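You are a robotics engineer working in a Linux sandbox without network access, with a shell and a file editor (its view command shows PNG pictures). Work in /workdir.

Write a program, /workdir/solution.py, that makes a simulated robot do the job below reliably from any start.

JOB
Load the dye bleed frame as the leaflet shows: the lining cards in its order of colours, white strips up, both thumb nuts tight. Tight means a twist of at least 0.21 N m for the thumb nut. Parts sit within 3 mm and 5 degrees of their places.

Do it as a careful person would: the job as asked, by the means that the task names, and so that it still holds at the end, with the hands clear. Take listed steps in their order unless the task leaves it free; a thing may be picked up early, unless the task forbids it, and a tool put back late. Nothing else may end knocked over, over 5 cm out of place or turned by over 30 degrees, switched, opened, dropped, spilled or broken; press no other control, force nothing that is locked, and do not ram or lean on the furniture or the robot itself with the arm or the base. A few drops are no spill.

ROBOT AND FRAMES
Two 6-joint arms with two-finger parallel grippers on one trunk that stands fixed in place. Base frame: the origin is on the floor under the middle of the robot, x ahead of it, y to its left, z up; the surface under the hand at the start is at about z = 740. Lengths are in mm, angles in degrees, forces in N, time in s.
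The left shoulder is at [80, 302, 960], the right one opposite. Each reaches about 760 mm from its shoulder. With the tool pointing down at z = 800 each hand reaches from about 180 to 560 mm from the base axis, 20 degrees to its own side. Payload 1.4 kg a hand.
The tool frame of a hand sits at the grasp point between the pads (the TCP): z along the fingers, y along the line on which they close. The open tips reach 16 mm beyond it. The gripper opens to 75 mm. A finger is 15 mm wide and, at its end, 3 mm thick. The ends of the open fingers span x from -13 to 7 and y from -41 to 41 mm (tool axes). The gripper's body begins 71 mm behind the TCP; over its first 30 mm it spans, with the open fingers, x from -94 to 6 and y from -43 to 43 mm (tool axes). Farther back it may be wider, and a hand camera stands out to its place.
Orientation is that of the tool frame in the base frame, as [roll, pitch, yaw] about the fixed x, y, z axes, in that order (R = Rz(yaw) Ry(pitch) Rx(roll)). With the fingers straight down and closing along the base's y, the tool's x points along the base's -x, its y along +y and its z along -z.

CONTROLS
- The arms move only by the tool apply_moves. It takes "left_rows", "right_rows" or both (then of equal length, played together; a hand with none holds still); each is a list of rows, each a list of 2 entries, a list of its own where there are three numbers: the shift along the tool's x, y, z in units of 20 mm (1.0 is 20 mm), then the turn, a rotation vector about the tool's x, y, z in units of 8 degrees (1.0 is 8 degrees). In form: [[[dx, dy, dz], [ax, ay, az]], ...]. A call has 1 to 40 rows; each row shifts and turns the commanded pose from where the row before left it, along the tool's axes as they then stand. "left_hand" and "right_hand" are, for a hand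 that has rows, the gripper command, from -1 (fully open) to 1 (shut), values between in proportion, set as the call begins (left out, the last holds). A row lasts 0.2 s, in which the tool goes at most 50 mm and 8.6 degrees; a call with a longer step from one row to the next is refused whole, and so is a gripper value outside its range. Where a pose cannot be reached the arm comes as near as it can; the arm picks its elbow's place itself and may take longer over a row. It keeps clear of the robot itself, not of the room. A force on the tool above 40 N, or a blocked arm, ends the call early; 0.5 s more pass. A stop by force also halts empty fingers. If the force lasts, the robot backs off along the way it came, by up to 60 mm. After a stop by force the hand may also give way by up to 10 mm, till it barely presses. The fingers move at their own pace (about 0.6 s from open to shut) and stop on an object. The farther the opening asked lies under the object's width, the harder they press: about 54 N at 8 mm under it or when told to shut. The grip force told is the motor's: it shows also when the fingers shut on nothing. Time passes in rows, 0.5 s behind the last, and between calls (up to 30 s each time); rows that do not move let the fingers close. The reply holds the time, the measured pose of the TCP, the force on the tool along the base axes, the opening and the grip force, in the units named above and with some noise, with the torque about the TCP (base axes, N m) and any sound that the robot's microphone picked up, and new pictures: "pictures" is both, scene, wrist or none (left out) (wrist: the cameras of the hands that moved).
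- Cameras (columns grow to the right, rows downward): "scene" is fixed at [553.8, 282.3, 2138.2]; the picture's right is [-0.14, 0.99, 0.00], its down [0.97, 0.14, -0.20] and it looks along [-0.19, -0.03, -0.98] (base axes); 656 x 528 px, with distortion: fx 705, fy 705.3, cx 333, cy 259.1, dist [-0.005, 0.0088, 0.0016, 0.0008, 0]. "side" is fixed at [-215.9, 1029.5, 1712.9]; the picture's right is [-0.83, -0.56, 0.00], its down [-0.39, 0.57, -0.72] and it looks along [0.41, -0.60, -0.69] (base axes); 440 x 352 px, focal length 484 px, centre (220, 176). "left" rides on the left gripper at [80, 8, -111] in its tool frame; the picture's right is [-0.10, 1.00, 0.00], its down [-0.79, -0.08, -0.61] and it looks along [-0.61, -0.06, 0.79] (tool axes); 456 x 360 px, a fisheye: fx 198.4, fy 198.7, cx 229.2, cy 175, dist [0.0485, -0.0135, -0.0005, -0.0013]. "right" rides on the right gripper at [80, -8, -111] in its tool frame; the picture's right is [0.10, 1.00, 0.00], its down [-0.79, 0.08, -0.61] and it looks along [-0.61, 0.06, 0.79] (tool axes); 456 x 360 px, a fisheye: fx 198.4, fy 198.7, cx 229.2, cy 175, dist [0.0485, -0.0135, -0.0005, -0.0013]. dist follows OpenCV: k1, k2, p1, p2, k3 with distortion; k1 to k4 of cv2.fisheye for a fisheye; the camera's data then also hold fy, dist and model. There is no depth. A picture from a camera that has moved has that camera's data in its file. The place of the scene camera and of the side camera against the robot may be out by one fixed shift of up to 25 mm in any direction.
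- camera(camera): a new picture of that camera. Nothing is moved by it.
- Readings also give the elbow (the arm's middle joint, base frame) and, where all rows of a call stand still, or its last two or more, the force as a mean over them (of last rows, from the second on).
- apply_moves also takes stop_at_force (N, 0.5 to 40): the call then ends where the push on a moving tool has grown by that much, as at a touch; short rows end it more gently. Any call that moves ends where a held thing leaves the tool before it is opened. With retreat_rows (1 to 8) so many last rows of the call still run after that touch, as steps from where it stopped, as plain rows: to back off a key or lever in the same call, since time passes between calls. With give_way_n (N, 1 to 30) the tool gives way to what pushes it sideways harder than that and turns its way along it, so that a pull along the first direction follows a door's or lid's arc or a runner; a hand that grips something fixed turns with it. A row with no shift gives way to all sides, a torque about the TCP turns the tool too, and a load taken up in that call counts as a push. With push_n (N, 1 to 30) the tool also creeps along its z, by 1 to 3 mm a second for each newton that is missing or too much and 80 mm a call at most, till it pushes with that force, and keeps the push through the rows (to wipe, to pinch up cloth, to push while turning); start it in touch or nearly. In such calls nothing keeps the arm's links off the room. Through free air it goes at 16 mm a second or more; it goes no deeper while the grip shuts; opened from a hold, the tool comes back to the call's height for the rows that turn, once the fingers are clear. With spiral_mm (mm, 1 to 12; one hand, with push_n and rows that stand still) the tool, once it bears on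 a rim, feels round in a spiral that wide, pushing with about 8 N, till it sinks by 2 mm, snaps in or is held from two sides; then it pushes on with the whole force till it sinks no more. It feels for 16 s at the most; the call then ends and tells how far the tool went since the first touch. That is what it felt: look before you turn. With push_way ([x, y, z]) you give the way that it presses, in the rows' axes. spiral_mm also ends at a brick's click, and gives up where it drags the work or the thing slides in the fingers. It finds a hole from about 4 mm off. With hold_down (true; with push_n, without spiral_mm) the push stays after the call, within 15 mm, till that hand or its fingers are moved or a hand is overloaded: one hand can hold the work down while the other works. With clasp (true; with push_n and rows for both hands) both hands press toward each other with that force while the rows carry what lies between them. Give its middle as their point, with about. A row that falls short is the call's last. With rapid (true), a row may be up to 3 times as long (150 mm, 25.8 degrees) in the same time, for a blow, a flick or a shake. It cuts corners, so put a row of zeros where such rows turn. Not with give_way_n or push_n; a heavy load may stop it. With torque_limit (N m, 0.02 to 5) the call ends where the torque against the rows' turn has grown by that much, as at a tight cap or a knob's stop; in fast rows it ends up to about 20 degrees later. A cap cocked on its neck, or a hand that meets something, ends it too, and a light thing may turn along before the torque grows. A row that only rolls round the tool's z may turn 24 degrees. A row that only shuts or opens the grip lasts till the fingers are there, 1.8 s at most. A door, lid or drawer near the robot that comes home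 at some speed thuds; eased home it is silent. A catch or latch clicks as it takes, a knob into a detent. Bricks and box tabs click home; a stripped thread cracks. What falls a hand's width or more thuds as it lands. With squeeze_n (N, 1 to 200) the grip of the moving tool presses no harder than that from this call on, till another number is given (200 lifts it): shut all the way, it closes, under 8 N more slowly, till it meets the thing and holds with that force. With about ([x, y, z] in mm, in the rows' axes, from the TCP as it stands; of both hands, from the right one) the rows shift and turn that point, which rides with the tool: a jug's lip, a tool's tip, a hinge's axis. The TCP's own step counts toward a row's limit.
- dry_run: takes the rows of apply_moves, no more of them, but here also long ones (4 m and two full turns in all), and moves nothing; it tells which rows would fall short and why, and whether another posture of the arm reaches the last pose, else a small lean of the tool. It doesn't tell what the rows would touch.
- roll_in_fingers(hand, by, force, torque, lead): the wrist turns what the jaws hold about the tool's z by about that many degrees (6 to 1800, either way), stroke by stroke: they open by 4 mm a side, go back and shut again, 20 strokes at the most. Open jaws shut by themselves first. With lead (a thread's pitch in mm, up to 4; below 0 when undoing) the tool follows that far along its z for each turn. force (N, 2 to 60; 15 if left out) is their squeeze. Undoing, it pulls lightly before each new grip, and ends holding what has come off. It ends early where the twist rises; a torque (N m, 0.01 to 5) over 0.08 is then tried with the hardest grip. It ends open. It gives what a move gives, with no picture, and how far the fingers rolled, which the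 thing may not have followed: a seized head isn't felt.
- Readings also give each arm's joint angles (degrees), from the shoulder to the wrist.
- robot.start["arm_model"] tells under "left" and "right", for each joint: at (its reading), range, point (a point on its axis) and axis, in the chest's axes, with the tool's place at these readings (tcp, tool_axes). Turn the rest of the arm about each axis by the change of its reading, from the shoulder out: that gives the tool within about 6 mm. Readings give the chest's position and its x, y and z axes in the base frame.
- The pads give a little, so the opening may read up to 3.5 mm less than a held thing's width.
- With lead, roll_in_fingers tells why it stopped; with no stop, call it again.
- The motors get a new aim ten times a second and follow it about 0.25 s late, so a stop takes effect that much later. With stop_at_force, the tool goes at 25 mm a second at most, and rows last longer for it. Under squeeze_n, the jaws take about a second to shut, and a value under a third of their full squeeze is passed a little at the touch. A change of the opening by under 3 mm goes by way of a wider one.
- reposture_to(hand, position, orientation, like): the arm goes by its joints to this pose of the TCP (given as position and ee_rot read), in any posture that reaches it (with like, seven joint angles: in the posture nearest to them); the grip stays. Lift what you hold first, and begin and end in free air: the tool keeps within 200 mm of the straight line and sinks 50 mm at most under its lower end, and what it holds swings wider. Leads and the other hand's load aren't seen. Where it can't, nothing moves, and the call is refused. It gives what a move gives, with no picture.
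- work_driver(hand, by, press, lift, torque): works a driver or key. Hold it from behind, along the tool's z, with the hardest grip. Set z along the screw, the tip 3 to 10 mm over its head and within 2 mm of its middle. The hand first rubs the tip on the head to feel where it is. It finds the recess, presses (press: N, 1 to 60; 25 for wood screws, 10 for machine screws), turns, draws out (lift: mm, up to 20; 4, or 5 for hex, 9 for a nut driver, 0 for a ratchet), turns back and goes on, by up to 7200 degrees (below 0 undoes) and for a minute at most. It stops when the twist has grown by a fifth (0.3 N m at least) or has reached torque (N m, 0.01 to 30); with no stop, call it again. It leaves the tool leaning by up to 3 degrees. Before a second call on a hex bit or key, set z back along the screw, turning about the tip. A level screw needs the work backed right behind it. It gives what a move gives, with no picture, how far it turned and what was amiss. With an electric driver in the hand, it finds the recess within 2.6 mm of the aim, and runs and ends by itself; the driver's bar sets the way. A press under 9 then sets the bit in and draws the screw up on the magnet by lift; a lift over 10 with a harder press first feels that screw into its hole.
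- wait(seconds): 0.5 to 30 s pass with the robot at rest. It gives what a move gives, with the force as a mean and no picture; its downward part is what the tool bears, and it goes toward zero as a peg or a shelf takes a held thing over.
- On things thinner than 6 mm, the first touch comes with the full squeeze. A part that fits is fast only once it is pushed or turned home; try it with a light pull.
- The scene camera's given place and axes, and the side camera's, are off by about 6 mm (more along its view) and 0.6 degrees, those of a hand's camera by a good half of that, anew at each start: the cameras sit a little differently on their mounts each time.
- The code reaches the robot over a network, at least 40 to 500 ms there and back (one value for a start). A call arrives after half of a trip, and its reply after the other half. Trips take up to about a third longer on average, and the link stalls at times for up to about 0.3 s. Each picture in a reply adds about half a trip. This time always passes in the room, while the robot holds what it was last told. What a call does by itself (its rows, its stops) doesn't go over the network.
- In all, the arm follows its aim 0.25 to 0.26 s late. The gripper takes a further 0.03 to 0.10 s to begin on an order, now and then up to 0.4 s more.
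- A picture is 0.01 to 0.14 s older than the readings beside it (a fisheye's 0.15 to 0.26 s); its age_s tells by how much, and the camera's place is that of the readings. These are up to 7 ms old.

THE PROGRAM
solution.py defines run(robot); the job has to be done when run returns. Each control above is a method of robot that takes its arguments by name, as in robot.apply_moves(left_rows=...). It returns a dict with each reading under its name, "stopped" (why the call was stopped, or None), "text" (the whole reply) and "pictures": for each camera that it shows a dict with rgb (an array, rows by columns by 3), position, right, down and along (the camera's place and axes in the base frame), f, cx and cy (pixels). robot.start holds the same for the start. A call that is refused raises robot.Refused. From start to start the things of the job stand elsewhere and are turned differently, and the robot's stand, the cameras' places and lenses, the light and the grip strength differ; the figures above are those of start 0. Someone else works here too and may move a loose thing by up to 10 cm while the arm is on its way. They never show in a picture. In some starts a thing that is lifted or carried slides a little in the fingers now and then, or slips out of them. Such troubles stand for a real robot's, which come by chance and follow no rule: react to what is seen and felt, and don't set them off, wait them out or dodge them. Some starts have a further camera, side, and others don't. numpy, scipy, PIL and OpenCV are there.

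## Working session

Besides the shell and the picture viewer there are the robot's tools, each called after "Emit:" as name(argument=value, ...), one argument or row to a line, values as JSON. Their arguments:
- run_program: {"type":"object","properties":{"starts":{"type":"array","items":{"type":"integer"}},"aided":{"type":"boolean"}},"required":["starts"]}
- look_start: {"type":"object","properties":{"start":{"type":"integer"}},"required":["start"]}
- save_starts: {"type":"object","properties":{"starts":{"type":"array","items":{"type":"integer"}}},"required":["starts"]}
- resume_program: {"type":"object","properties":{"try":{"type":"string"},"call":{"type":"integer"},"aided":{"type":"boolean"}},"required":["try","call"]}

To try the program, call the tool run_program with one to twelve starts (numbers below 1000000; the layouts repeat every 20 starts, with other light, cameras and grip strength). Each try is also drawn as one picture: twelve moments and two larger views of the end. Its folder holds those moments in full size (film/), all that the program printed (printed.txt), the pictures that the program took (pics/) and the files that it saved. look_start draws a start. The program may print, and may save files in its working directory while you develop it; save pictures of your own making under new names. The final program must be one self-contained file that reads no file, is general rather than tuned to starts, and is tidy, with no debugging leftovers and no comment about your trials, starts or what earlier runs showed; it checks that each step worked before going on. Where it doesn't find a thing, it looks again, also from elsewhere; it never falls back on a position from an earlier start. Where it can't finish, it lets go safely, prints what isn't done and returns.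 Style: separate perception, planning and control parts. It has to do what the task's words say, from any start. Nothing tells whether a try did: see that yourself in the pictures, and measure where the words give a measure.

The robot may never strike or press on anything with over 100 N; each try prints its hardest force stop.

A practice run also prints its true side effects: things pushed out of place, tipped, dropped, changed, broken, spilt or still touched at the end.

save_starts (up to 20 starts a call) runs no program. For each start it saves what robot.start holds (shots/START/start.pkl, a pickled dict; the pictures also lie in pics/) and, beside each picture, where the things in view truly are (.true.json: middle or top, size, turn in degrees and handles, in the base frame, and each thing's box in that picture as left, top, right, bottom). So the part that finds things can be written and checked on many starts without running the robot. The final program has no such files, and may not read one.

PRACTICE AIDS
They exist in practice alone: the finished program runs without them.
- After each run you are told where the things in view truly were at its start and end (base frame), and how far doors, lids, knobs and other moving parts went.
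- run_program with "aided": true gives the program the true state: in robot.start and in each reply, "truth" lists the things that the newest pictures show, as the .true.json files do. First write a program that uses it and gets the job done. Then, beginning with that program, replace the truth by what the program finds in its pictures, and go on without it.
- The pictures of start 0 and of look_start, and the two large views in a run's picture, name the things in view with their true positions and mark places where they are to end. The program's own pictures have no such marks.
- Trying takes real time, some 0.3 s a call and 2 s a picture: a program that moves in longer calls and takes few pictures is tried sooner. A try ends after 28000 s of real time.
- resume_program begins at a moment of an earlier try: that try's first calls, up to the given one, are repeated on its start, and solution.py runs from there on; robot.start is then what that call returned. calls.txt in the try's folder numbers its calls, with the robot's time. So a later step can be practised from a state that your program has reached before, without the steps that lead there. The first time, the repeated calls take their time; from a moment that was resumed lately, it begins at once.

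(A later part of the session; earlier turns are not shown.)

```bash
cd /workdir; ls; ls dev runs; wc -l dev/*.py; cat dev/base0.py dev/kin1.py
```

```text
dev
pics
runs
shots
solution.py
start0
tmp
dev:
an1.py
an2.py
an3.py
an4.py
an5.py
an6.py
base0.py
cam0.py
e1.py
e2.py
e3.py
fit0.py
kin1.py
mont.py

runs:
002_start1
003_start0
005_start0
005_start10
005_start2
006_start0
   26 dev/an1.py
   26 dev/an2.py
   73 dev/an3.py
   42 dev/an4.py
   40 dev/an5.py
   21 dev/an6.py
   47 dev/base0.py
   28 dev/cam0.py
   30 dev/e1.py
   35 dev/e2.py
   34 dev/e3.py
   71 dev/fit0.py
   24 dev/kin1.py
   16 dev/mont.py
  513 total
import numpy as np, pickle, time
from scipy.spatial.transform import Rotation as Rot
np.set_printoptions(precision=2,suppress=True,linewidth=200)
def Rz(a): return Rot.from_euler('z',a,degrees=True).as_matrix()
def Ry(a): return Rot.from_euler('y',a,degrees=True).as_matrix()
def Rx(a): return Rot.from_euler('x',a,degrees=True).as_matrix()
DOWN=np.diag([-1.,1,-1])
def tool(yaw,lean=0,side=0): return Rz(yaw)@Ry(-lean)@Rx(side)@DOWN
class Bot:
    def __init__(s,robot):
        s.r=robot; s.last=robot.start; s.log=[]
        s.cmd={h:s.pose(h) for h in ('left','right')}
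    def pose(s,h,rep=None):
        rep=rep or s.last
        return np.array(rep[h+'_position'],float),Rot.from_euler('xyz',rep[h+'_ee_rot'],degrees=True).as_matrix()
    def rows(s,h,p,R,step=30,rstep=7):
        p0,R0=s.cmd[h]; p=np.array(p,float)
        rv=Rot.from_matrix(R0.T@R).as_rotvec()
        n=int(max(1,np.ceil(np.linalg.norm(p-p0)/step),np.ceil(np.degrees(np.linalg.norm(rv))/rstep)))
        out=[];Rc=R0
        for i in range(n):
            out.append([list(Rc.T@(p-p0)/n/20),list(np.degrees(rv)/n/8)])
            Rc=Rc@Rot.from_rotvec(rv/n).as_matrix()
        s.cmd[h]=(p,R)
        return out
    def call(s,h,rows,tag='',**kw):
        t=time.time()
        rep=s.r.apply_moves(**{h+'_rows':rows},**kw)
        s.note(h,rep,tag+' %.1fs'%(time.time()-t))
        return rep
    def note(s,h,rep,tag):
        s.last={**s.last,**rep}
        p,R=s.pose(h);pc,Rc=s.cmd[h]
        print(tag,'t',rep['t'],h,'p',p,'err',p-pc,np.degrees(Rot.from_matrix(R@Rc.T).as_rotvec()),'F',rep[h+'_contact_force'],'M',rep[h+'_moment'],'w',rep[h+'_grip_width'],rep[h+'_grip_force'],'q',rep[h+'_joint angles'],rep['stopped'] or '')
        s.log.append(dict(tag=tag,h=h,cmd=s.cmd[h],rep=rep))
    def go(s,h,p,R,tag='',step=30,rstep=7,hold=0,grip=None,**kw):
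        rows=s.rows(h,p,R,step,rstep)+[[[0,0,0],[0,0,0]]]*hold
        if grip is not None: kw[h+'_hand']=grip
        while len(rows)>40:
            s.call(h,rows[:30],tag); rows=rows[30:]
        return s.call(h,rows,tag,**kw)
    def snap(s,c,tag=''):
        t=time.time()
        rep=s.r.camera(camera=c); s.log.append(dict(tag=tag,h=c,rep=rep,last={k:v for k,v in s.last.items() if k!='pictures'})); 
        print('snap',c,tag,'%.1fs'%(time.time()-t),list(rep.keys()) if not hasattr(s,'k') else ''); s.k=1
        return rep
    def save(s,name='log.pkl'): pickle.dump(s.log,open(name,'wb'))
from scipy.optimize import least_squares
def T(p=(0,0,0),R=None):
    M=np.eye(4);M[:3,3]=p
    if R is not None:M[:3,:3]=R
    return M
def tf(M,P): return np.asarray(P)@M[:3,:3].T+M[:3,3]
PT=np.array([[60,300,919.1],[80,300,960],[80,300,1224],[325,300,1284],[399,300,1323.5],[434.3,300,1284]])
AX=np.array([[0,0,-1],[0,1,0],[0,1,0],[0,1,0],[0,0,1],[-1,0,0.]]);REF=np.array([0,0,90,0,90,0.])
T0=T([565.3,300,1240],np.array([[0,0,1],[0,1,0],[-1,0,0.]]))
def fk(h,q):
    M=np.eye(4);sg=1 if h=='left' else -1
    for j in range(6):
        p=PT[j]*[1,sg,1];a=AX[j]*(sg if j in(0,4,5) else 1)
        R=Rot.from_rotvec(a*np.radians(q[j]-REF[j])).as_matrix();M=M@T(p-R@p,R)
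    t=T0.copy();t[1,3]*=sg
    return M@t
def ik(h,Tt,q):
    def f(q):
        D=fk(h,q);return np.r_[D[:3,3]-Tt[:3,3],200*Rot.from_matrix(D[:3,:3]@Tt[:3,:3].T).as_rotvec()]
    return least_squares(f,q).x
def qread(b,h):
    p,R=b.pose(h);return ik(h,T(p,R),np.delete(b.last[h+'_joint angles'],2))
def goq(b,h,q,tag='',**kw):
    M=fk(h,q);b.go(h,M[:3,3],M[:3,:3],tag,**kw)
```

View /workdir/runs/006_start0/film.png

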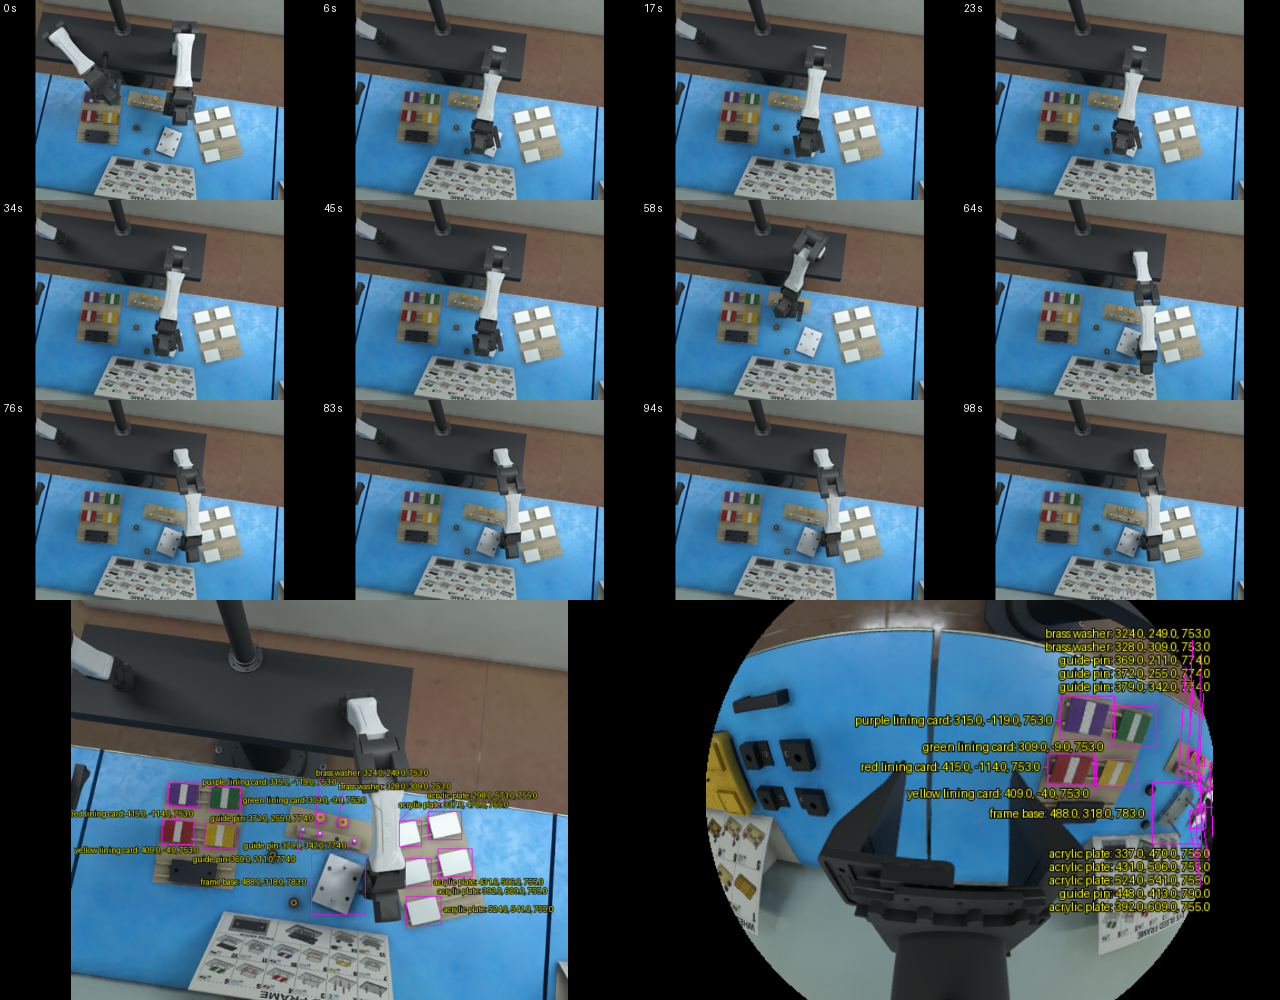

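```bash
cd /workdir; cat dev/e3.py; cat dev/cam0.py dev/fit0.py dev/mont.py; ls runs/006_start0/pics | head -50; cut -c1-200 runs/006_start0/printed.txt | head -60
```

```text
def run(robot):
    b=Bot(robot); h='left'; out=open('out.txt','w')
    T_={}
    for t in robot.start['truth']: T_.setdefault(t['name'],[]).append(t)
    B=np.array(T_['frame base'][0]['centre'][:2]); 
    b.go('right',[330,-330,950],tool(0),'park')
    b.go(h,[480,300,880],tool(20,20),'a')
    q0=ik(h,T(*b.cmd[h]),qread(b,h))
    for d in [2,1.6,1.2,.8,.4,0,-.4,-.8,-1.2,-1.6,-2,-2,-2,-1.5,-1,-.5,0,0,.5,1,1.2,1.4,1.6,1.6,0,0,0,-1.6,0,1,-1,.7,-.7,0,0]:
        goq(b,h,q0+d,'j');print(d,qread(b,h)-q0,b.last[h+'_contact_force'],b.last[h+'_moment'],b.last['t'],file=out)
    r=robot.wait(seconds=10);b.note(h,r,'wait');print('wait',qread(b,h)-q0,file=out)
    # close-ups
    def cam(xyz,yaw,lean,d,tag):
        R=tool(yaw,lean);c=np.array([80.5,8,-111.5])+d*np.array([-.45,-.05,.89])
        b.go(h,np.array(xyz)-R@c,R,tag,hold=1,pictures='wrist')
    b.go(h,[470,318,900],tool(-13,20),'a')
    cam([446,328,810],-13,25,115,'stud');cam([446,328,815],-13,50,130,'stud')
    b.go(h,[420,300,900],tool(0,20),'a')
    cam([446,140,750],0,20,140,'nut');cam([446,140,750],-30,45,170,'nut')
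    cam([320,206,790],0,20,130,'pins');cam([320,206,780],0,50,170,'pins');cam([280,190,753],0,0,180,'pins')
    # touch
    b.go(h,[400,400,860],tool(0,0),'a',grip=1)
    b.go(h,[430,410,790],tool(0,20),'a',hold=3,pictures='wrist')
    for f in(3,6):
        b.go(h,[430,410,735],tool(0,20),'touch',step=3,stop_at_force=f,pictures='wrist');print(b.last['text'],file=out)
        b.call(h,[[[0,0,0],[0,0,0]]]*3,'after',pictures='wrist')
        b.go(h,[430,410,765],tool(0,20),'back',step=10,hold=3)
        b.cmd[h]=(b.pose(h)[0],b.cmd[h][1])
        b.go(h,[430,410,790],tool(0,20),'back',step=10,hold=3)
    for z in range(770,735,-3): b.go(h,[430,410,z],tool(0,20),'press',step=10,hold=3)
    b.snap(h,'pressed')
    b.go(h,[430,410,800],tool(0,20),'back',step=10,hold=3)
    b.save()
    print('\n'*1500)
import numpy as np, cv2
from scipy.spatial.transform import Rotation as Rot
np.set_printoptions(precision=2,suppress=True,linewidth=200)
def T(p=(0,0,0),R=None):
    M=np.eye(4);M[:3,3]=p
    if R is not None:M[:3,:3]=R
    return M
def tf(M,P): return np.asarray(P)@M[:3,:3].T+M[:3,3]
inv=np.linalg.inv
def Rz(a): return Rot.from_euler('z',a,degrees=True).as_matrix()
def campose(p):
    R=np.array([p['right'],p['down'],p['along']]).T
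    return T(p['position'],Rot.from_matrix(R).as_matrix())
def toolpose(rep,h): return T(rep[h+'_position'],Rot.from_euler('xyz',rep[h+'_ee_rot'],degrees=True).as_matrix())
def proj(p,X):
    X=np.asarray(X,float); r=np.hypot(X[...,0],X[...,1])+1e-12
    th=np.arctan2(r,X[...,2]); k=p['dist']; t2=th*th
    s=th*(1+t2*(k[0]+t2*(k[1]+t2*(k[2]+t2*k[3]))))/r
    return np.stack([p['f']*s*X[...,0]+p['cx'],p['fy']*s*X[...,1]+p['cy']],-1)
def rays(p,uv):
    uv=np.asarray(uv,float); x=(uv[...,0]-p['cx'])/p['f']; y=(uv[...,1]-p['cy'])/p['fy']; d=np.hypot(x,y)+1e-12; th=d.copy();k=p['dist']
    for _ in range(10):
        t2=th*th; th=d/(1+t2*(k[0]+t2*(k[1]+t2*(k[2]+t2*k[3]))))
    return np.stack([np.sin(th)*x/d,np.sin(th)*y/d,np.cos(th)],-1)
def warp(p,P,C=None):
    C=campose(p) if C is None else C
    uv=proj(p,tf(inv(C),P)).astype(np.float32)
    return cv2.remap(p['rgb'][:,:,::-1].copy(),uv[...,0],uv[...,1],cv2.INTER_CUBIC)
from cam0 import *
from scipy.optimize import least_squares
def seg(a,b,step=2.5,trim=2):
    a=np.array(a,float);b=np.array(b,float);L=np.linalg.norm(b-a);t=(b-a)/L
    s=np.linspace(trim,L-trim,max(2,int(L/step)));return np.hstack([a+s[:,None]*t,np.tile(t,(len(s),1))])
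def rect(l,w,z,step=2.5):
    c=[(l/2,w/2,z),(-l/2,w/2,z),(-l/2,-w/2,z),(l/2,-w/2,z)]
    return np.vstack([seg(c[i],c[(i+1)%4],step) for i in range(4)])
def circ(x,y,z,r,n=20):
    a=np.arange(n)*2*np.pi/n
    return np.stack([x+r*np.cos(a),y+r*np.sin(a),z+0*a,-np.sin(a),np.cos(a),0*a],1)
def pn(p,M,E):
    uv=proj(p,tf(M,E[:,:3]));t=proj(p,tf(M,E[:,:3]+.1*E[:,3:6]))-uv;t/=np.linalg.norm(t,axis=1)[:,None]+1e-12
    return uv,np.stack([t[:,1],-t[:,0]],1)
def prep(p):
    if 'img' not in p: p['img']=cv2.GaussianBlur(p['rgb'].astype(np.float32),(0,0),.6)
    return p['img']
def profile(p,uv,n,r):
    s=np.arange(-r-1,r+1.01,.25)
    q=(uv[:,None]+s[None,:,None]*n[:,None]).astype(np.float32)
    v=cv2.remap(prep(p),q[...,0],q[...,1],cv2.INTER_CUBIC)
    g=v[:,4:]-v[:,:-4]
    return s[2:-2],g
def find(p,uv,n,r):
    s,g=profile(p,uv,n,r);m=np.linalg.norm(g,axis=2)
    pk=(m[:,1:-1]>=m[:,2:])&(m[:,1:-1]>m[:,:-2])
    sc=pk*np.sqrt(m[:,1:-1])*np.exp(-.5*(s[1:-1]/r)**2*2)
    k=sc.argmax(1)+1;i=np.arange(len(uv))
    w=np.zeros(len(uv));o=np.zeros(len(uv))
    for d in range(-3,4):
        kk=np.clip(k+d,0,len(s)-1);ww=np.maximum(m[i,kk]-.75*m[i,k],0);w+=ww;o+=ww*s[kk]
    ok=(sc.max(1)>0)&(m[i,k]>6)&(uv[:,0]>3)&(uv[:,0]<452)&(uv[:,1]>3)&(uv[:,1]<356)
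    return o/(w+1e-9),m[i,k]*ok
def pert(x): return T(x[:3],Rot.from_rotvec(np.radians(x[3:6])).as_matrix())
def coarse(p,M,E,rng=9):
    img=cv2.GaussianBlur(p['rgb'].astype(np.float32),(0,0),1.5)
    gx=cv2.Sobel(img,cv2.CV_32F,1,0)/8;gy=cv2.Sobel(img,cv2.CV_32F,0,1)/8
    best=(-1,None)
    g=np.array([(a,b) for a in np.arange(-rng,rng+.1,.5) for b in np.arange(-rng,rng+.1,.5)])
    for c in np.arange(-6,6.1,1.5):
      for sc in (.96,1,1.04):
        Rs=Rot.from_rotvec(np.radians(np.c_[g,0*g[:,0]+c])).as_matrix()
        M2=M.copy();M2[:3,3]*=sc
        X=tf(M2,E[::3,:3]);_,n=pn(p,M2,E[::3])
        uv=proj(p,np.einsum('kij,nj->kni',Rs,X)).astype(np.float32)
        d=cv2.remap(gx,uv[...,0],uv[...,1],cv2.INTER_LINEAR)*n[None,:,0,None]+cv2.remap(gy,uv[...,0],uv[...,1],cv2.INTER_LINEAR)*n[None,:,1,None]
        s=np.sqrt(np.linalg.norm(d,axis=2)).mean(1);k=s.argmax()
        if s[k]>best[0]:best=(s[k],T(R=Rs[k])@M2)
    return best[1]
def fit(p,M,E,radii=(4,3,2,1.5,1.2,1.2),mask=None):
    E0=E
    for r in radii:
        E=E0(M) if callable(E0) else E0
        uv,n=pn(p,M,E);o,m=find(p,uv,n,r);ok=m>0
        if mask is not None: ok&=~mask[np.clip(uv[:,1].astype(int),0,359),np.clip(uv[:,0].astype(int),0,455)]
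        tg=uv+o[:,None]*n
        f=lambda x:np.r_[((proj(p,tf(M@pert(x),E[ok,:3]))-tg[ok])*n[ok]).sum(1),x*.02]
        res=least_squares(f,np.zeros(6),loss='cauchy',f_scale=r/5)
        M=M@pert(res.x)
    return M,dict(E=E,tg=tg,n=n,ok=ok,res=res.fun[:-6])
def draw(p,M,E,im=None,s=3,col=(0,0,255)):
    if im is None: im=cv2.resize(p['rgb'][:,:,::-1],None,fx=s,fy=s,interpolation=cv2.INTER_CUBIC)
    for u,v in proj(p,tf(M,E[:,:3])): cv2.circle(im,(int(round(((u+.5)*s-.5)*4)),int(round(((v+.5)*s-.5)*4))),4,col,-1,cv2.LINE_AA,2)
    return im
def truth(L):
    out={}
    for e in L:
        for t in e['rep'].get('truth') or []: out[(t['name'],tuple(t['centre']))]=t
    D={}
    for k,t in sorted(out.items()): D.setdefault(k[0],[]).append(T([*t['centre'][:2],740],Rz(t['yaw'])))
    return D
import sys,cv2,numpy as np
def mont(files,out,scale=2,cols=2,crop=None):
    ims=[]
    for f in files:
        im=cv2.imread(f) if isinstance(f,str) else f
        if crop: im=im[crop[1]:crop[3],crop[0]:crop[2]]
        im=cv2.resize(im,None,fx=scale,fy=scale,interpolation=cv2.INTER_CUBIC)
        if isinstance(f,str): cv2.putText(im,f.split('/')[-1][:-4],(5,20),0,.6,(0,255,255),1)
        ims.append(im)
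    H=max(i.shape[0] for i in ims);W=max(i.shape[1] for i in ims)
    ims=[cv2.copyMakeBorder(i,0,H-i.shape[0],0,W-i.shape[1],0) for i in ims]
    while len(ims)%cols: ims.append(ims[0]*0)
    cv2.imwrite(out,np.vstack([np.hstack(ims[i:i+cols]) for i in range(0,len(ims),cols)]))
if __name__=='__main__':
    d=sys.argv[1]; scale=float(sys.argv[2]); cols=int(sys.argv[3]); crop=eval(sys.argv[4])
    mont([f'{d}/{n}.png' for n in sys.argv[5:]],'/workdir/tmp/a.png',scale,cols,crop)
000_left.json
000_left.png
000_right.json
000_right.png
000_scene.json
000_scene.png
000_side.json
000_side.png
047_left.json
047_left.png
048_left.json
048_left.png
051_left.json
051_left.png
052_left.json
052_left.png
053_left.json
053_left.png
055_left.json
055_left.png
056_left.json
056_left.png
059_left.json
059_left.png
060_left.json
060_left.png
061_left.json
061_left.png
065_left.json
065_left.png
066_left.json
066_left.png
085_left.json
085_left.png
park 1.2s t 3.0 right p [ 327.  -329.9  950.3] err [-3.   0.1  0.3] [-0.6  0.4  0.1] F [-1.6, 0.2, -0.8] M [-0.03, 0.02, -0.07] w 75.0 0.1 q [-5.1, 9.5, 0.0, 101.2, 69.7, 90.7, -5.2] 
a 0.8s t 5.0 left p [475.1 301.4 881.3] err [-4.9  1.4  1.3] [-0.19  0.25 -0.23] F [-0.1, -0.2, 0.4] M [-0.03, 0.03, -0.05] w 75.0 0.0 q [0.5, 26.2, 0.0, 94.6, 40.5, 96.6, 19.1] 
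j 0.4s t 6.0 left p [463.2 291.1 861.7] err [5.74 0.28 5.19] [-0.17 -1.67  0.01] F [0.6, 0.7, 0.9] M [-0.04, -0.01, -0.01] w 75.0 0.2 q [2.6, 28.5, 0.0, 95.4, 41.6, 98.9, 21.5] 
j 0.7s t 6.8 left p [462.8 292.7 861.8] err [0.7  0.18 0.82] [ 0.11 -0.36  0.3 ] F [-1.9, -0.6, -0.2] M [-0.01, -0.04, 0.01] w 75.0 0.0 q [2.4, 28.5, 0.0, 95.4, 41.8, 98.8, 21.4] 
j 0.3s t 7.6 left p [463.4 293.8 861.9] err [-3.27 -0.49 -3.67] [ 0.2   0.58 -0.01] F [-1.4, -0.9, -0.5] M [0.03, 0.0, 0.01] w 75.0 0.1 q [2.1, 28.5, 0.0, 95.4, 41.6, 98.4, 20.9] 
j 0.4s t 8.4 left p [465.4 296.9 863.1] err [-5.79  0.77 -7.17] [0.43 1.37 0.23] F [-2.1, -0.5, -1.4] M [0.0, 0.01, 0.02] w 75.0 0.0 q [1.7, 28.5, 0.0, 95.2, 41.4, 98.2, 20.6] 
j 0.4s t 9.2 left p [469.5 297.4 866.6] err [-6.13 -0.63 -8.48] [0.16 1.56 0.05] F [1.7, -0.2, 0.0] M [0.0, 0.05, 0.0] w 75.0 0.0 q [1.3, 28.2, 0.0, 94.8, 41.0, 97.6, 20.2] 
j 0.4s t 10.1 left p [473.9 298.3 870.6] err [-6.1 -1.7 -9.4] [0.08 1.73 0.13] F [-1.0, -0.4, -0.6] M [0.0, 0.01, 0.05] w 75.0 0.1 q [1.0, 28.0, 0.0, 94.3, 40.8, 97.2, 20.0] 
j 0.4s t 11.0 left p [480.2 300.5 877.5] err [-4.1  -1.53 -7.53] [0.45 1.43 0.01] F [3.5, -0.4, -0.5] M [0.01, 0.05, 0.04] w 75.0 0.1 q [0.8, 27.6, 0.0, 93.5, 40.5, 97.1, 19.5] 
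j 0.3s t 11.8 left p [484.4 303.6 882.7] err [-4.11 -0.52 -7.47] [0.13 1.64 0.31] F [-1.1, -0.3, -1.3] M [0.0, -0.01, 0.01] w 75.0 0.1 q [0.1, 27.3, 0.0, 92.8, 40.3, 96.5, 19.2] 
j 0.7s t 12.6 left p [487.5 305.9 886.4] err [-5.15 -0.37 -9.02] [0.4  1.86 0.12] F [-0.6, -0.9, -0.6] M [0.01, 0.01, 0.02] w 75.0 0.0 q [-0.3, 26.9, 0.0, 92.7, 39.9, 96.2, 18.5] 
j 0.4s t 13.4 left p [491.2 307.9 892.7] err [-5.5  -0.57 -8.07] [0.03 1.64 0.03] F [2.8, 0.4, -0.4] M [0.07, 0.02, 0.04] w 75.0 0.0 q [-0.8, 26.2, 0.0, 92.5, 39.4, 95.5, 18.1] 
j 0.4s t 14.2 left p [494.  311.3 897.7] err [-6.67  0.56 -8.52] [0.3  1.77 0.34] F [-0.9, 0.2, -0.9] M [-0.01, -0.01, 0.05] w 75.0 0.1 q [-1.2, 25.6, 0.0, 92.5, 38.9, 95.4, 17.8] 
j 0.3s t 15.0 left p [494.1 311.4 897.8] err [-6.57  0.66 -8.42] [0.3  1.77 0.34] F [0.2, -0.6, -1.6] M [0.05, 0.02, 0.02] w 75.0 0.1 q [-1.2, 25.6, 0.0, 92.4, 38.9, 95.4, 17.8] 
j 0.3s t 15.8 left p [494.2 311.4 897.9] err [-6.47  0.66 -8.32] [0.33 1.68 0.34] F [1.1, -0.2, -1.0] M [0.01, 0.02, 0.02] w 75.0 0.1 q [-1.2, 25.6, 0.0, 92.4, 38.9, 95.4, 17.8] 
j 0.3s t 16.6 left p [494.2 309.5 897.7] err [-1.5   1.58 -1.72] [0.1  0.22 0.18] F [1.8, 0.6, 1.0] M [-0.03, 0.06, -0.02] w 75.0 0.1 q [-0.9, 25.6, 0.0, 92.5, 38.8, 95.5, 18.0] 
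j 0.3s t 17.4 left p [491.8 306.2 895.8] err [1.21 1.01 3.02] [-0.04 -0.76 -0.15] F [1.2, 0.5, 0.2] M [0.0, 0.02, 0.01] w 75.0 0.0 q [-0.4, 25.6, 0.0, 92.9, 39.0, 95.8, 18.3] 
j 0.7s t 18.2 left p [487.2 304.2 892.9] err [1.84 1.65 6.59] [-0.24 -1.11 -0.1 ] F [-0.9, 1.3, 0.0] M [0.01, -0.04, -0.05] w 75.0 0.1 q [-0.1, 25.6, 0.0, 93.3, 39.6, 96.1, 18.8] 
j 0.3s t 19.0 left p [482.7 300.8 884.2] err [2.7 0.8 4.2] [-0.22 -1.04  0.09] F [-1.7, -0.1, 0.2] M [-0.02, -0.04, -0.02] w 75.0 0.1 q [0.6, 26.5, 0.0, 93.6, 40.0, 96.8, 19.6] 
j 0.4s t 19.8 left p [482.7 300.8 884.2] err [2.7 0.8 4.2] [-0.22 -1.04  0.09] F [-0.9, 0.2, 0.0] M [0.03, 0.0, -0.03] w 75.0 0.0 q [0.6, 26.5, 0.0, 93.7, 40.0, 96.7, 19.5] 
j 0.3s t 20.6 left p [477.2 299.2 878.2] err [2.68 1.65 4.33] [-0.15 -1.15 -0.23] F [-1.7, 0.0, 0.5] M [0.0, -0.01, -0.01] w 75.0 0.1 q [1.0, 26.9, 0.0, 94.4, 40.2, 97.2, 19.6] 
j 0.3s t 21.4 left p [473.1 296.2 873. ] err [4.16 1.   5.1 ] [-0.1  -1.25 -0.05] F [-0.4, 0.5, 0.6] M [0.01, 0.0, -0.03] w 75.0 0.1 q [1.6, 27.5, 0.0, 94.5, 41.0, 97.8, 20.4] 
j 0.3s t 22.2 left p [468.4 296.  868.6] err [1.73 1.71 3.03] [-0.24 -0.74 -0.17] F [-2.3, 1.2, -0.3] M [0.0, -0.02, 0.01] w 75.0 0.0 q [1.6, 27.8, 0.0, 95.0, 41.2, 97.8, 20.4] 
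j 0.3s t 23.0 left p [467.6 294.9 868.2] err [3.21 1.5  4.94] [-0.35 -1.18 -0.28] F [0.5, 0.7, 0.7] M [-0.02, -0.02, -0.02] w 75.0 0.1 q [1.8, 27.7, 0.0, 95.2, 41.2, 97.9, 20.5] 
j 0.7s t 23.8 left p [465.6 294.  865.8] err [3.5  1.48 4.82] [-0.53 -1.12  0.04] F [-1.5, 0.2, 0.4] M [-0.02, -0.01, 0.01] w 75.0 0.0 q [1.9, 28.1, 0.0, 95.2, 41.5, 97.9, 20.9] 
j 0.3s t 24.7 left p [465.5 294.  865.8] err [3.4  1.48 4.82] [-0.53 -1.12  0.04] F [0.3, 0.1, 0.6] M [0.01, 0.01, -0.04] w 75.0 0.1 q [1.9, 28.1, 0.0, 95.2, 41.5, 97.9, 20.9] 
j 0.4s t 25.5 left p [474.9 298.3 872.5] err [-5.1 -1.7 -7.5] [ 0.2   1.67 -0.14] F [-2.0, -0.5, -1.1] M [-0.01, -0.01, 0.02] w 75.0 0.0 q [1.1, 28.0, 0.0, 93.8, 41.1, 97.2, 19.8] 
j 0.3s t 26.3 left p [475.1 298.5 872.8] err [-4.9 -1.5 -7.2] [ 0.2   1.67 -0.14] F [-0.5, -0.5, -1.0] M [0.0, 0.04, 0.0] w 75.0 0.0 q [1.1, 28.0, 0.0, 93.8, 41.1, 97.2, 19.8] 
j 0.3s t 27.1 left p [475.1 298.5 872.8] err [-4.9 -1.5 -7.2] [ 0.2   1.67 -0.04] F [-0.6, -0.2, -1.2] M [-0.06, 0.01, 0.03] w 75.0 0.0 q [1.1, 28.0, 0.0, 93.7, 41.1, 97.2, 19.8] 
j 0.4s t 27.9 left p [491.6 307.1 890.7] err [ -5.1   -1.37 -10.07] [0.19 2.02 0.04] F [2.3, -0.4, -0.9] M [0.02, 0.06, 0.01] w 75.0 0.2 q [-0.6, 26.6, 0.0, 92.3, 39.5, 95.7, 18.2] 
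j 0.4s t 28.8 left p [484.2 300.1 886.6] err [4.2 0.1 6.6] [-0.24 -1.26  0.05] F [-1.7, 0.7, 0.5] M [-0.01, -0.02, -0.03] w 75.0 0.1 q [0.7, 26.5, 0.0, 93.1, 40.3, 96.8, 19.6] 
j 0.8s t 29.8 left p [474.  295.1 874.9] err [ 5.06 -0.1   7.  ] [-0.33 -1.44  0.05] F [0.0, 0.4, 0.8] M [0.0, 0.0, 0.01] w 75.0 0.1 q [1.7, 27.4, 0.0, 94.1, 41.2, 97.7, 20.6] 
j 0.5s t 31.0 left p [485.3 303.8 884.7] err [-5.29 -1.39 -8.08] [0.11 2.06 0.09] F [1.6, -0.1, -0.4] M [0.0, 0.04, 0.01] w 75.0 0.0 q [0.0, 27.3, 0.0, 92.4, 40.6, 96.2, 18.9] 
j 0.3s t 31.9 left p [477.7 299.  878.4] err [5.4  2.4  6.94] [-0.01 -1.4  -0.04] F [1.2, -0.2, 0.8] M [0.0, 0.0, -0.03] w 75.0 0.1 q [1.1, 27.3, 0.0, 93.6, 40.9, 97.5, 19.9] 
j 0.3s t 32.6 left p [481.9 302.3 880.8] err [-5.57 -1.29 -8.07] [ 0.33  1.76 -0.08] F [1.4, -0.6, -0.5] M [0.0, 0.03, 0.02] w 75.0 0.1 q [0.4, 27.2, 0.0, 93.2, 40.4, 96.6, 19.0] 
j 0.4s t 33.4 left p [481.8 301.9 880.3] err [1.8 1.9 0.3] [-0.11 -0.25 -0.27] F [2.1, -0.6, 1.3] M [0.0, 0.01, -0.05] w 75.0 0.0 q [0.4, 27.3, 0.0, 93.3, 40.3, 96.6, 19.1] 
j 0.4s t 34.3 left p [481.7 301.8 880.3] err [1.7 1.8 0.3] [-0.14 -0.16 -0.27] F [1.6, -0.3, 1.2] M [0.0, 0.0, -0.02] w 75.0 0.1 q [0.4, 27.3, 0.0, 93.3, 40.3, 96.6, 19.1] 
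wait t 44.9 left p [481.1 301.6 880. ] err [1.1 1.6 0. ] [-0.14 -0.16 -0.27] F [1.6, 0.2, 0.9] M [0.0, 0.06, 0.0] w 75.0 0.1 q [0.4, 27.2, 0.0, 93.4, 40.3, 96.6, 19.1] 
a 1.0s t 46.5 left p [469.8 316.8 893.7] err [-0.2 -1.2 -6.3] [0.13 0.59 0.4 ] F [0.5, 0.0, -0.9] M [0.0, -0.02, 0.02] w 75.0 0.1 q [-2.9, 24.5, 0.0, 94.2, 42.5, 84.9, -14.7] 
stud 1.1s t 47.9 left p [477.3 318.8 818.9] err [ 2.65 -0.28  5.04] [ 0.33 -0.59  0.21] F [0.8, 0.3, 0.9] M [0.02, 0.04, 0.02] w 75.0 0.2 q [-3.6, 28.2, 0.0, 108.6, 18.6, 83.4, -15.1] 
stud 1.3s t 49.5 left p [456.2 324.6 831. ] err [-0.11  0.52 -3.55] [ 0.44  0.72 -0.2 ] F [1.6, -0.7, -0.2] M [0.05, 0.03, -0.01] w 75.0 0.0 q [-8.7, 14.7, 0.0, 138.6, -20.4, 73.7, -14.9] 
a 0.8s t 51.1 left p [419.5 302.1 900. ] err [-0.5  2.1  0. ] [-0.09 -0.2  -0.43] F [-3.7, 0.6, -1.2] M [-0.02, -0.03, -0.03] w 75.0 0.0 q [-0.5, 12.6, 0.0, 108.9, 38.3, 89.6, -0.8] 
nut 1.9s t 53.6 left p [452.7 144.1 768.9] err [-5.26  5.1   0.6 ] [-0.09  0.6  -0.33] F [-2.0, 1.6, 1.6] M [0.03, 0.04, 0.01] w 75.0 0.0 q [22.3, 39.2, 0.0, 102.2, 20.5, 97.1, 20.9] 
nut 1.4s t 55.6 left p [422.2 153.6 776.9] err [-2.13  0.51 -4.07] [0.48 0.99 0.33] F [0.8, -0.1, 0.0] M [-0.01, 0.03, 0.06] w 75.0 0.0 q [19.9, 25.0, 0.0, 138.9, -27.4, 83.3, -7.0] 
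pins 1.4s t 57.6 left p [335.5 205.2 796.2] err [-3.74  0.7  -5.27] [ 0.29  0.7  -0.5 ] F [0.7, 0.5, -1.0] M [-0.01, -0.05, -0.01] w 75.0 0.1 q [20.0, 12.8, 0.0, 136.3, 12.7, 96.6, 18.4] 
pins 1.6s t 58.9 left p [323.2 204.  807.1] err [31.12 -2.5  -1.55] [-0.41 15.7  -0.04] F [2.5, -0.1, -0.4] M [0.01, 0.01, -0.06] w 75.0 0.2 q [24.7, 0.8, 0.0, 152.5, -5.2, 103.3, 21.0] 
pins 2.6s t 61.3 left p [318.6 198.8 803.5] err [39.1  7.8  1.8] [ 1.96 11.7   0.09] F [0.7, 3.3, 1.9] M [0.02, -0.06, 0.08] w 74.8 0.1 q [17.7, 33.3, 0.0, 107.2, 51.3, 88.3, 17.6] 
a 2.7s t 63.8 left p [436.2 397.2 827.4] err [ 36.2  -2.8 -32.6] [-0.01 15.4   0.1 ] F [-3.1, -0.2, -0.6] M [0.0, -0.04, 0.04] w 8.5 54.0 q [-11.9, 58.5, 0.0, 56.7, 79.9, 93.1, -11.4] 
a 2.6s t 65.6 left p [429.3 403.1 792. ] err [-0.7 -6.9  2. ] [-0.3  19.8  -0.05] F [-1.9, -1.8, 19.3] M [-0.05, -0.05, 0.02] w 8.5 54.1 q [-14.2, 43.8, 0.0, 87.9, 48.2, 89.6, -14.1] 
touch 1.5s t 66.9 left p [427.2 402.1 794.6] err [-2.8 -7.9 59.6] [-0.3  20.3  -0.05] F [-0.1, 0.6, 0.6] M [-0.03, 0.02, -0.01] w 8.5 53.7 q [-14.1, 43.5, 0.0, 87.9, 49.1, 89.7, -14.0] stopped in row 
after 1.4s t 68.1 left p [429.3 402.9 794.3] err [-0.7 -7.1 59.3] [-0.2  19.8  -0.04] F [0.1, 0.6, 0.7] M [-0.02, 0.06, -0.02] w 8.5 54.4 q [-14.1, 43.5, 0.0, 87.9, 48.5, 89.7, -14.0] 
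back 1.3s t 70.0 left p [437.2 403.5 815.2] err [ 7.2 -6.5 50.2] [-0.28 20.2  -0.15] F [-1.0, -0.3, -0.8] M [0.01, -0.03, -0.01] w 8.5 54.5 q [-13.9, 43.4, 0.0, 82.8, 54.1, 89.7, -14.0] 
back 1.7s t 71.8 left p [423.8 407.9 795.1] err [-6.2 -2.1  5.1] [-0.51 20.6   0.01] F [3.6, 1.0, 0.7] M [-0.01, 0.01, 0.03] w 8.5 53.9 q [-15.0, 43.4, 0.0, 88.1, 49.3, 89.7, -14.9] 
touch 1.7s t 73.3 left p [422.8 407.7 794.6] err [-7.2 -2.3 59.6] [-0.31 20.    0.05] F [0.8, 0.0, 0.2] M [0.0, 0.01, 0.0] w 8.5 54.3 q [-15.0, 42.7, 0.0, 89.3, 48.2, 89.7, -14.8] stopped in row 5 (le
after 1.5s t 74.5 left p [422.6 407.9 794.6] err [-7.4 -2.1 59.6] [-0.31 20.1   0.05] F [-1.1, -0.9, 1.4] M [-0.01, 0.0, 0.01] w 8.7 54.0 q [-15.0, 42.7, 0.0, 89.3, 48.2, 89.7, -14.9] 
back 1.3s t 76.4 left p [430.5 409.1 816.1] err [ 0.5 -0.9 51.1] [-0.41 20.5   0.03] F [-2.0, -0.2, -0.8] M [-0.01, 0.01, 0.0] w 8.7 54.2 q [-14.9, 42.7, 0.0, 84.0, 53.9, 89.7, -14.8] 
back 1.7s t 78.2 left p [426.3 409.6 799.5] err [-3.7 -0.4  9.5] [-0.23 19.7   0.16] F [1.6, 1.3, 0.3] M [-0.01, 0.0, 0.02] w 8.7 54.4 q [-15.1, 42.7, 0.0, 88.0, 49.1, 89.7, -14.9] 
press 1.2s t 79.8 left p [423.5 409.9 793.4] err [-6.5 -0.1 23.4] [-0.02 18.9   0.1 ] F [2.2, 0.2, 7.9] M [-0.03, -0.13, 0.02] w 8.7 54.3 q [-15.2, 42.0, 0.0, 90.6, 46.3, 89.7, -15.1] 
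press 1.0s t 81.2 left p [423.2 410.  793.1] err [-6.8  0.  26.1] [ 0.08 18.6   0.12] F [1.5, 0.2, 8.4] M [0.02, -0.13, 0.01] w 8.7 54.0 q [-15.3, 41.7, 0.0, 91.2, 45.7, 89.7, -15.1] 
press 1.1s t 82.6 left p [423.  410.1 792.9] err [-7.   0.1 28.9] [ 0.08 18.4   0.12] F [2.1, -0.6, 10.0] M [-0.02, -0.13, 0.01] w 8.8 53.8 q [-15.3, 41.5, 0.0, 91.6, 45.3, 89.7, -15.1] 
```

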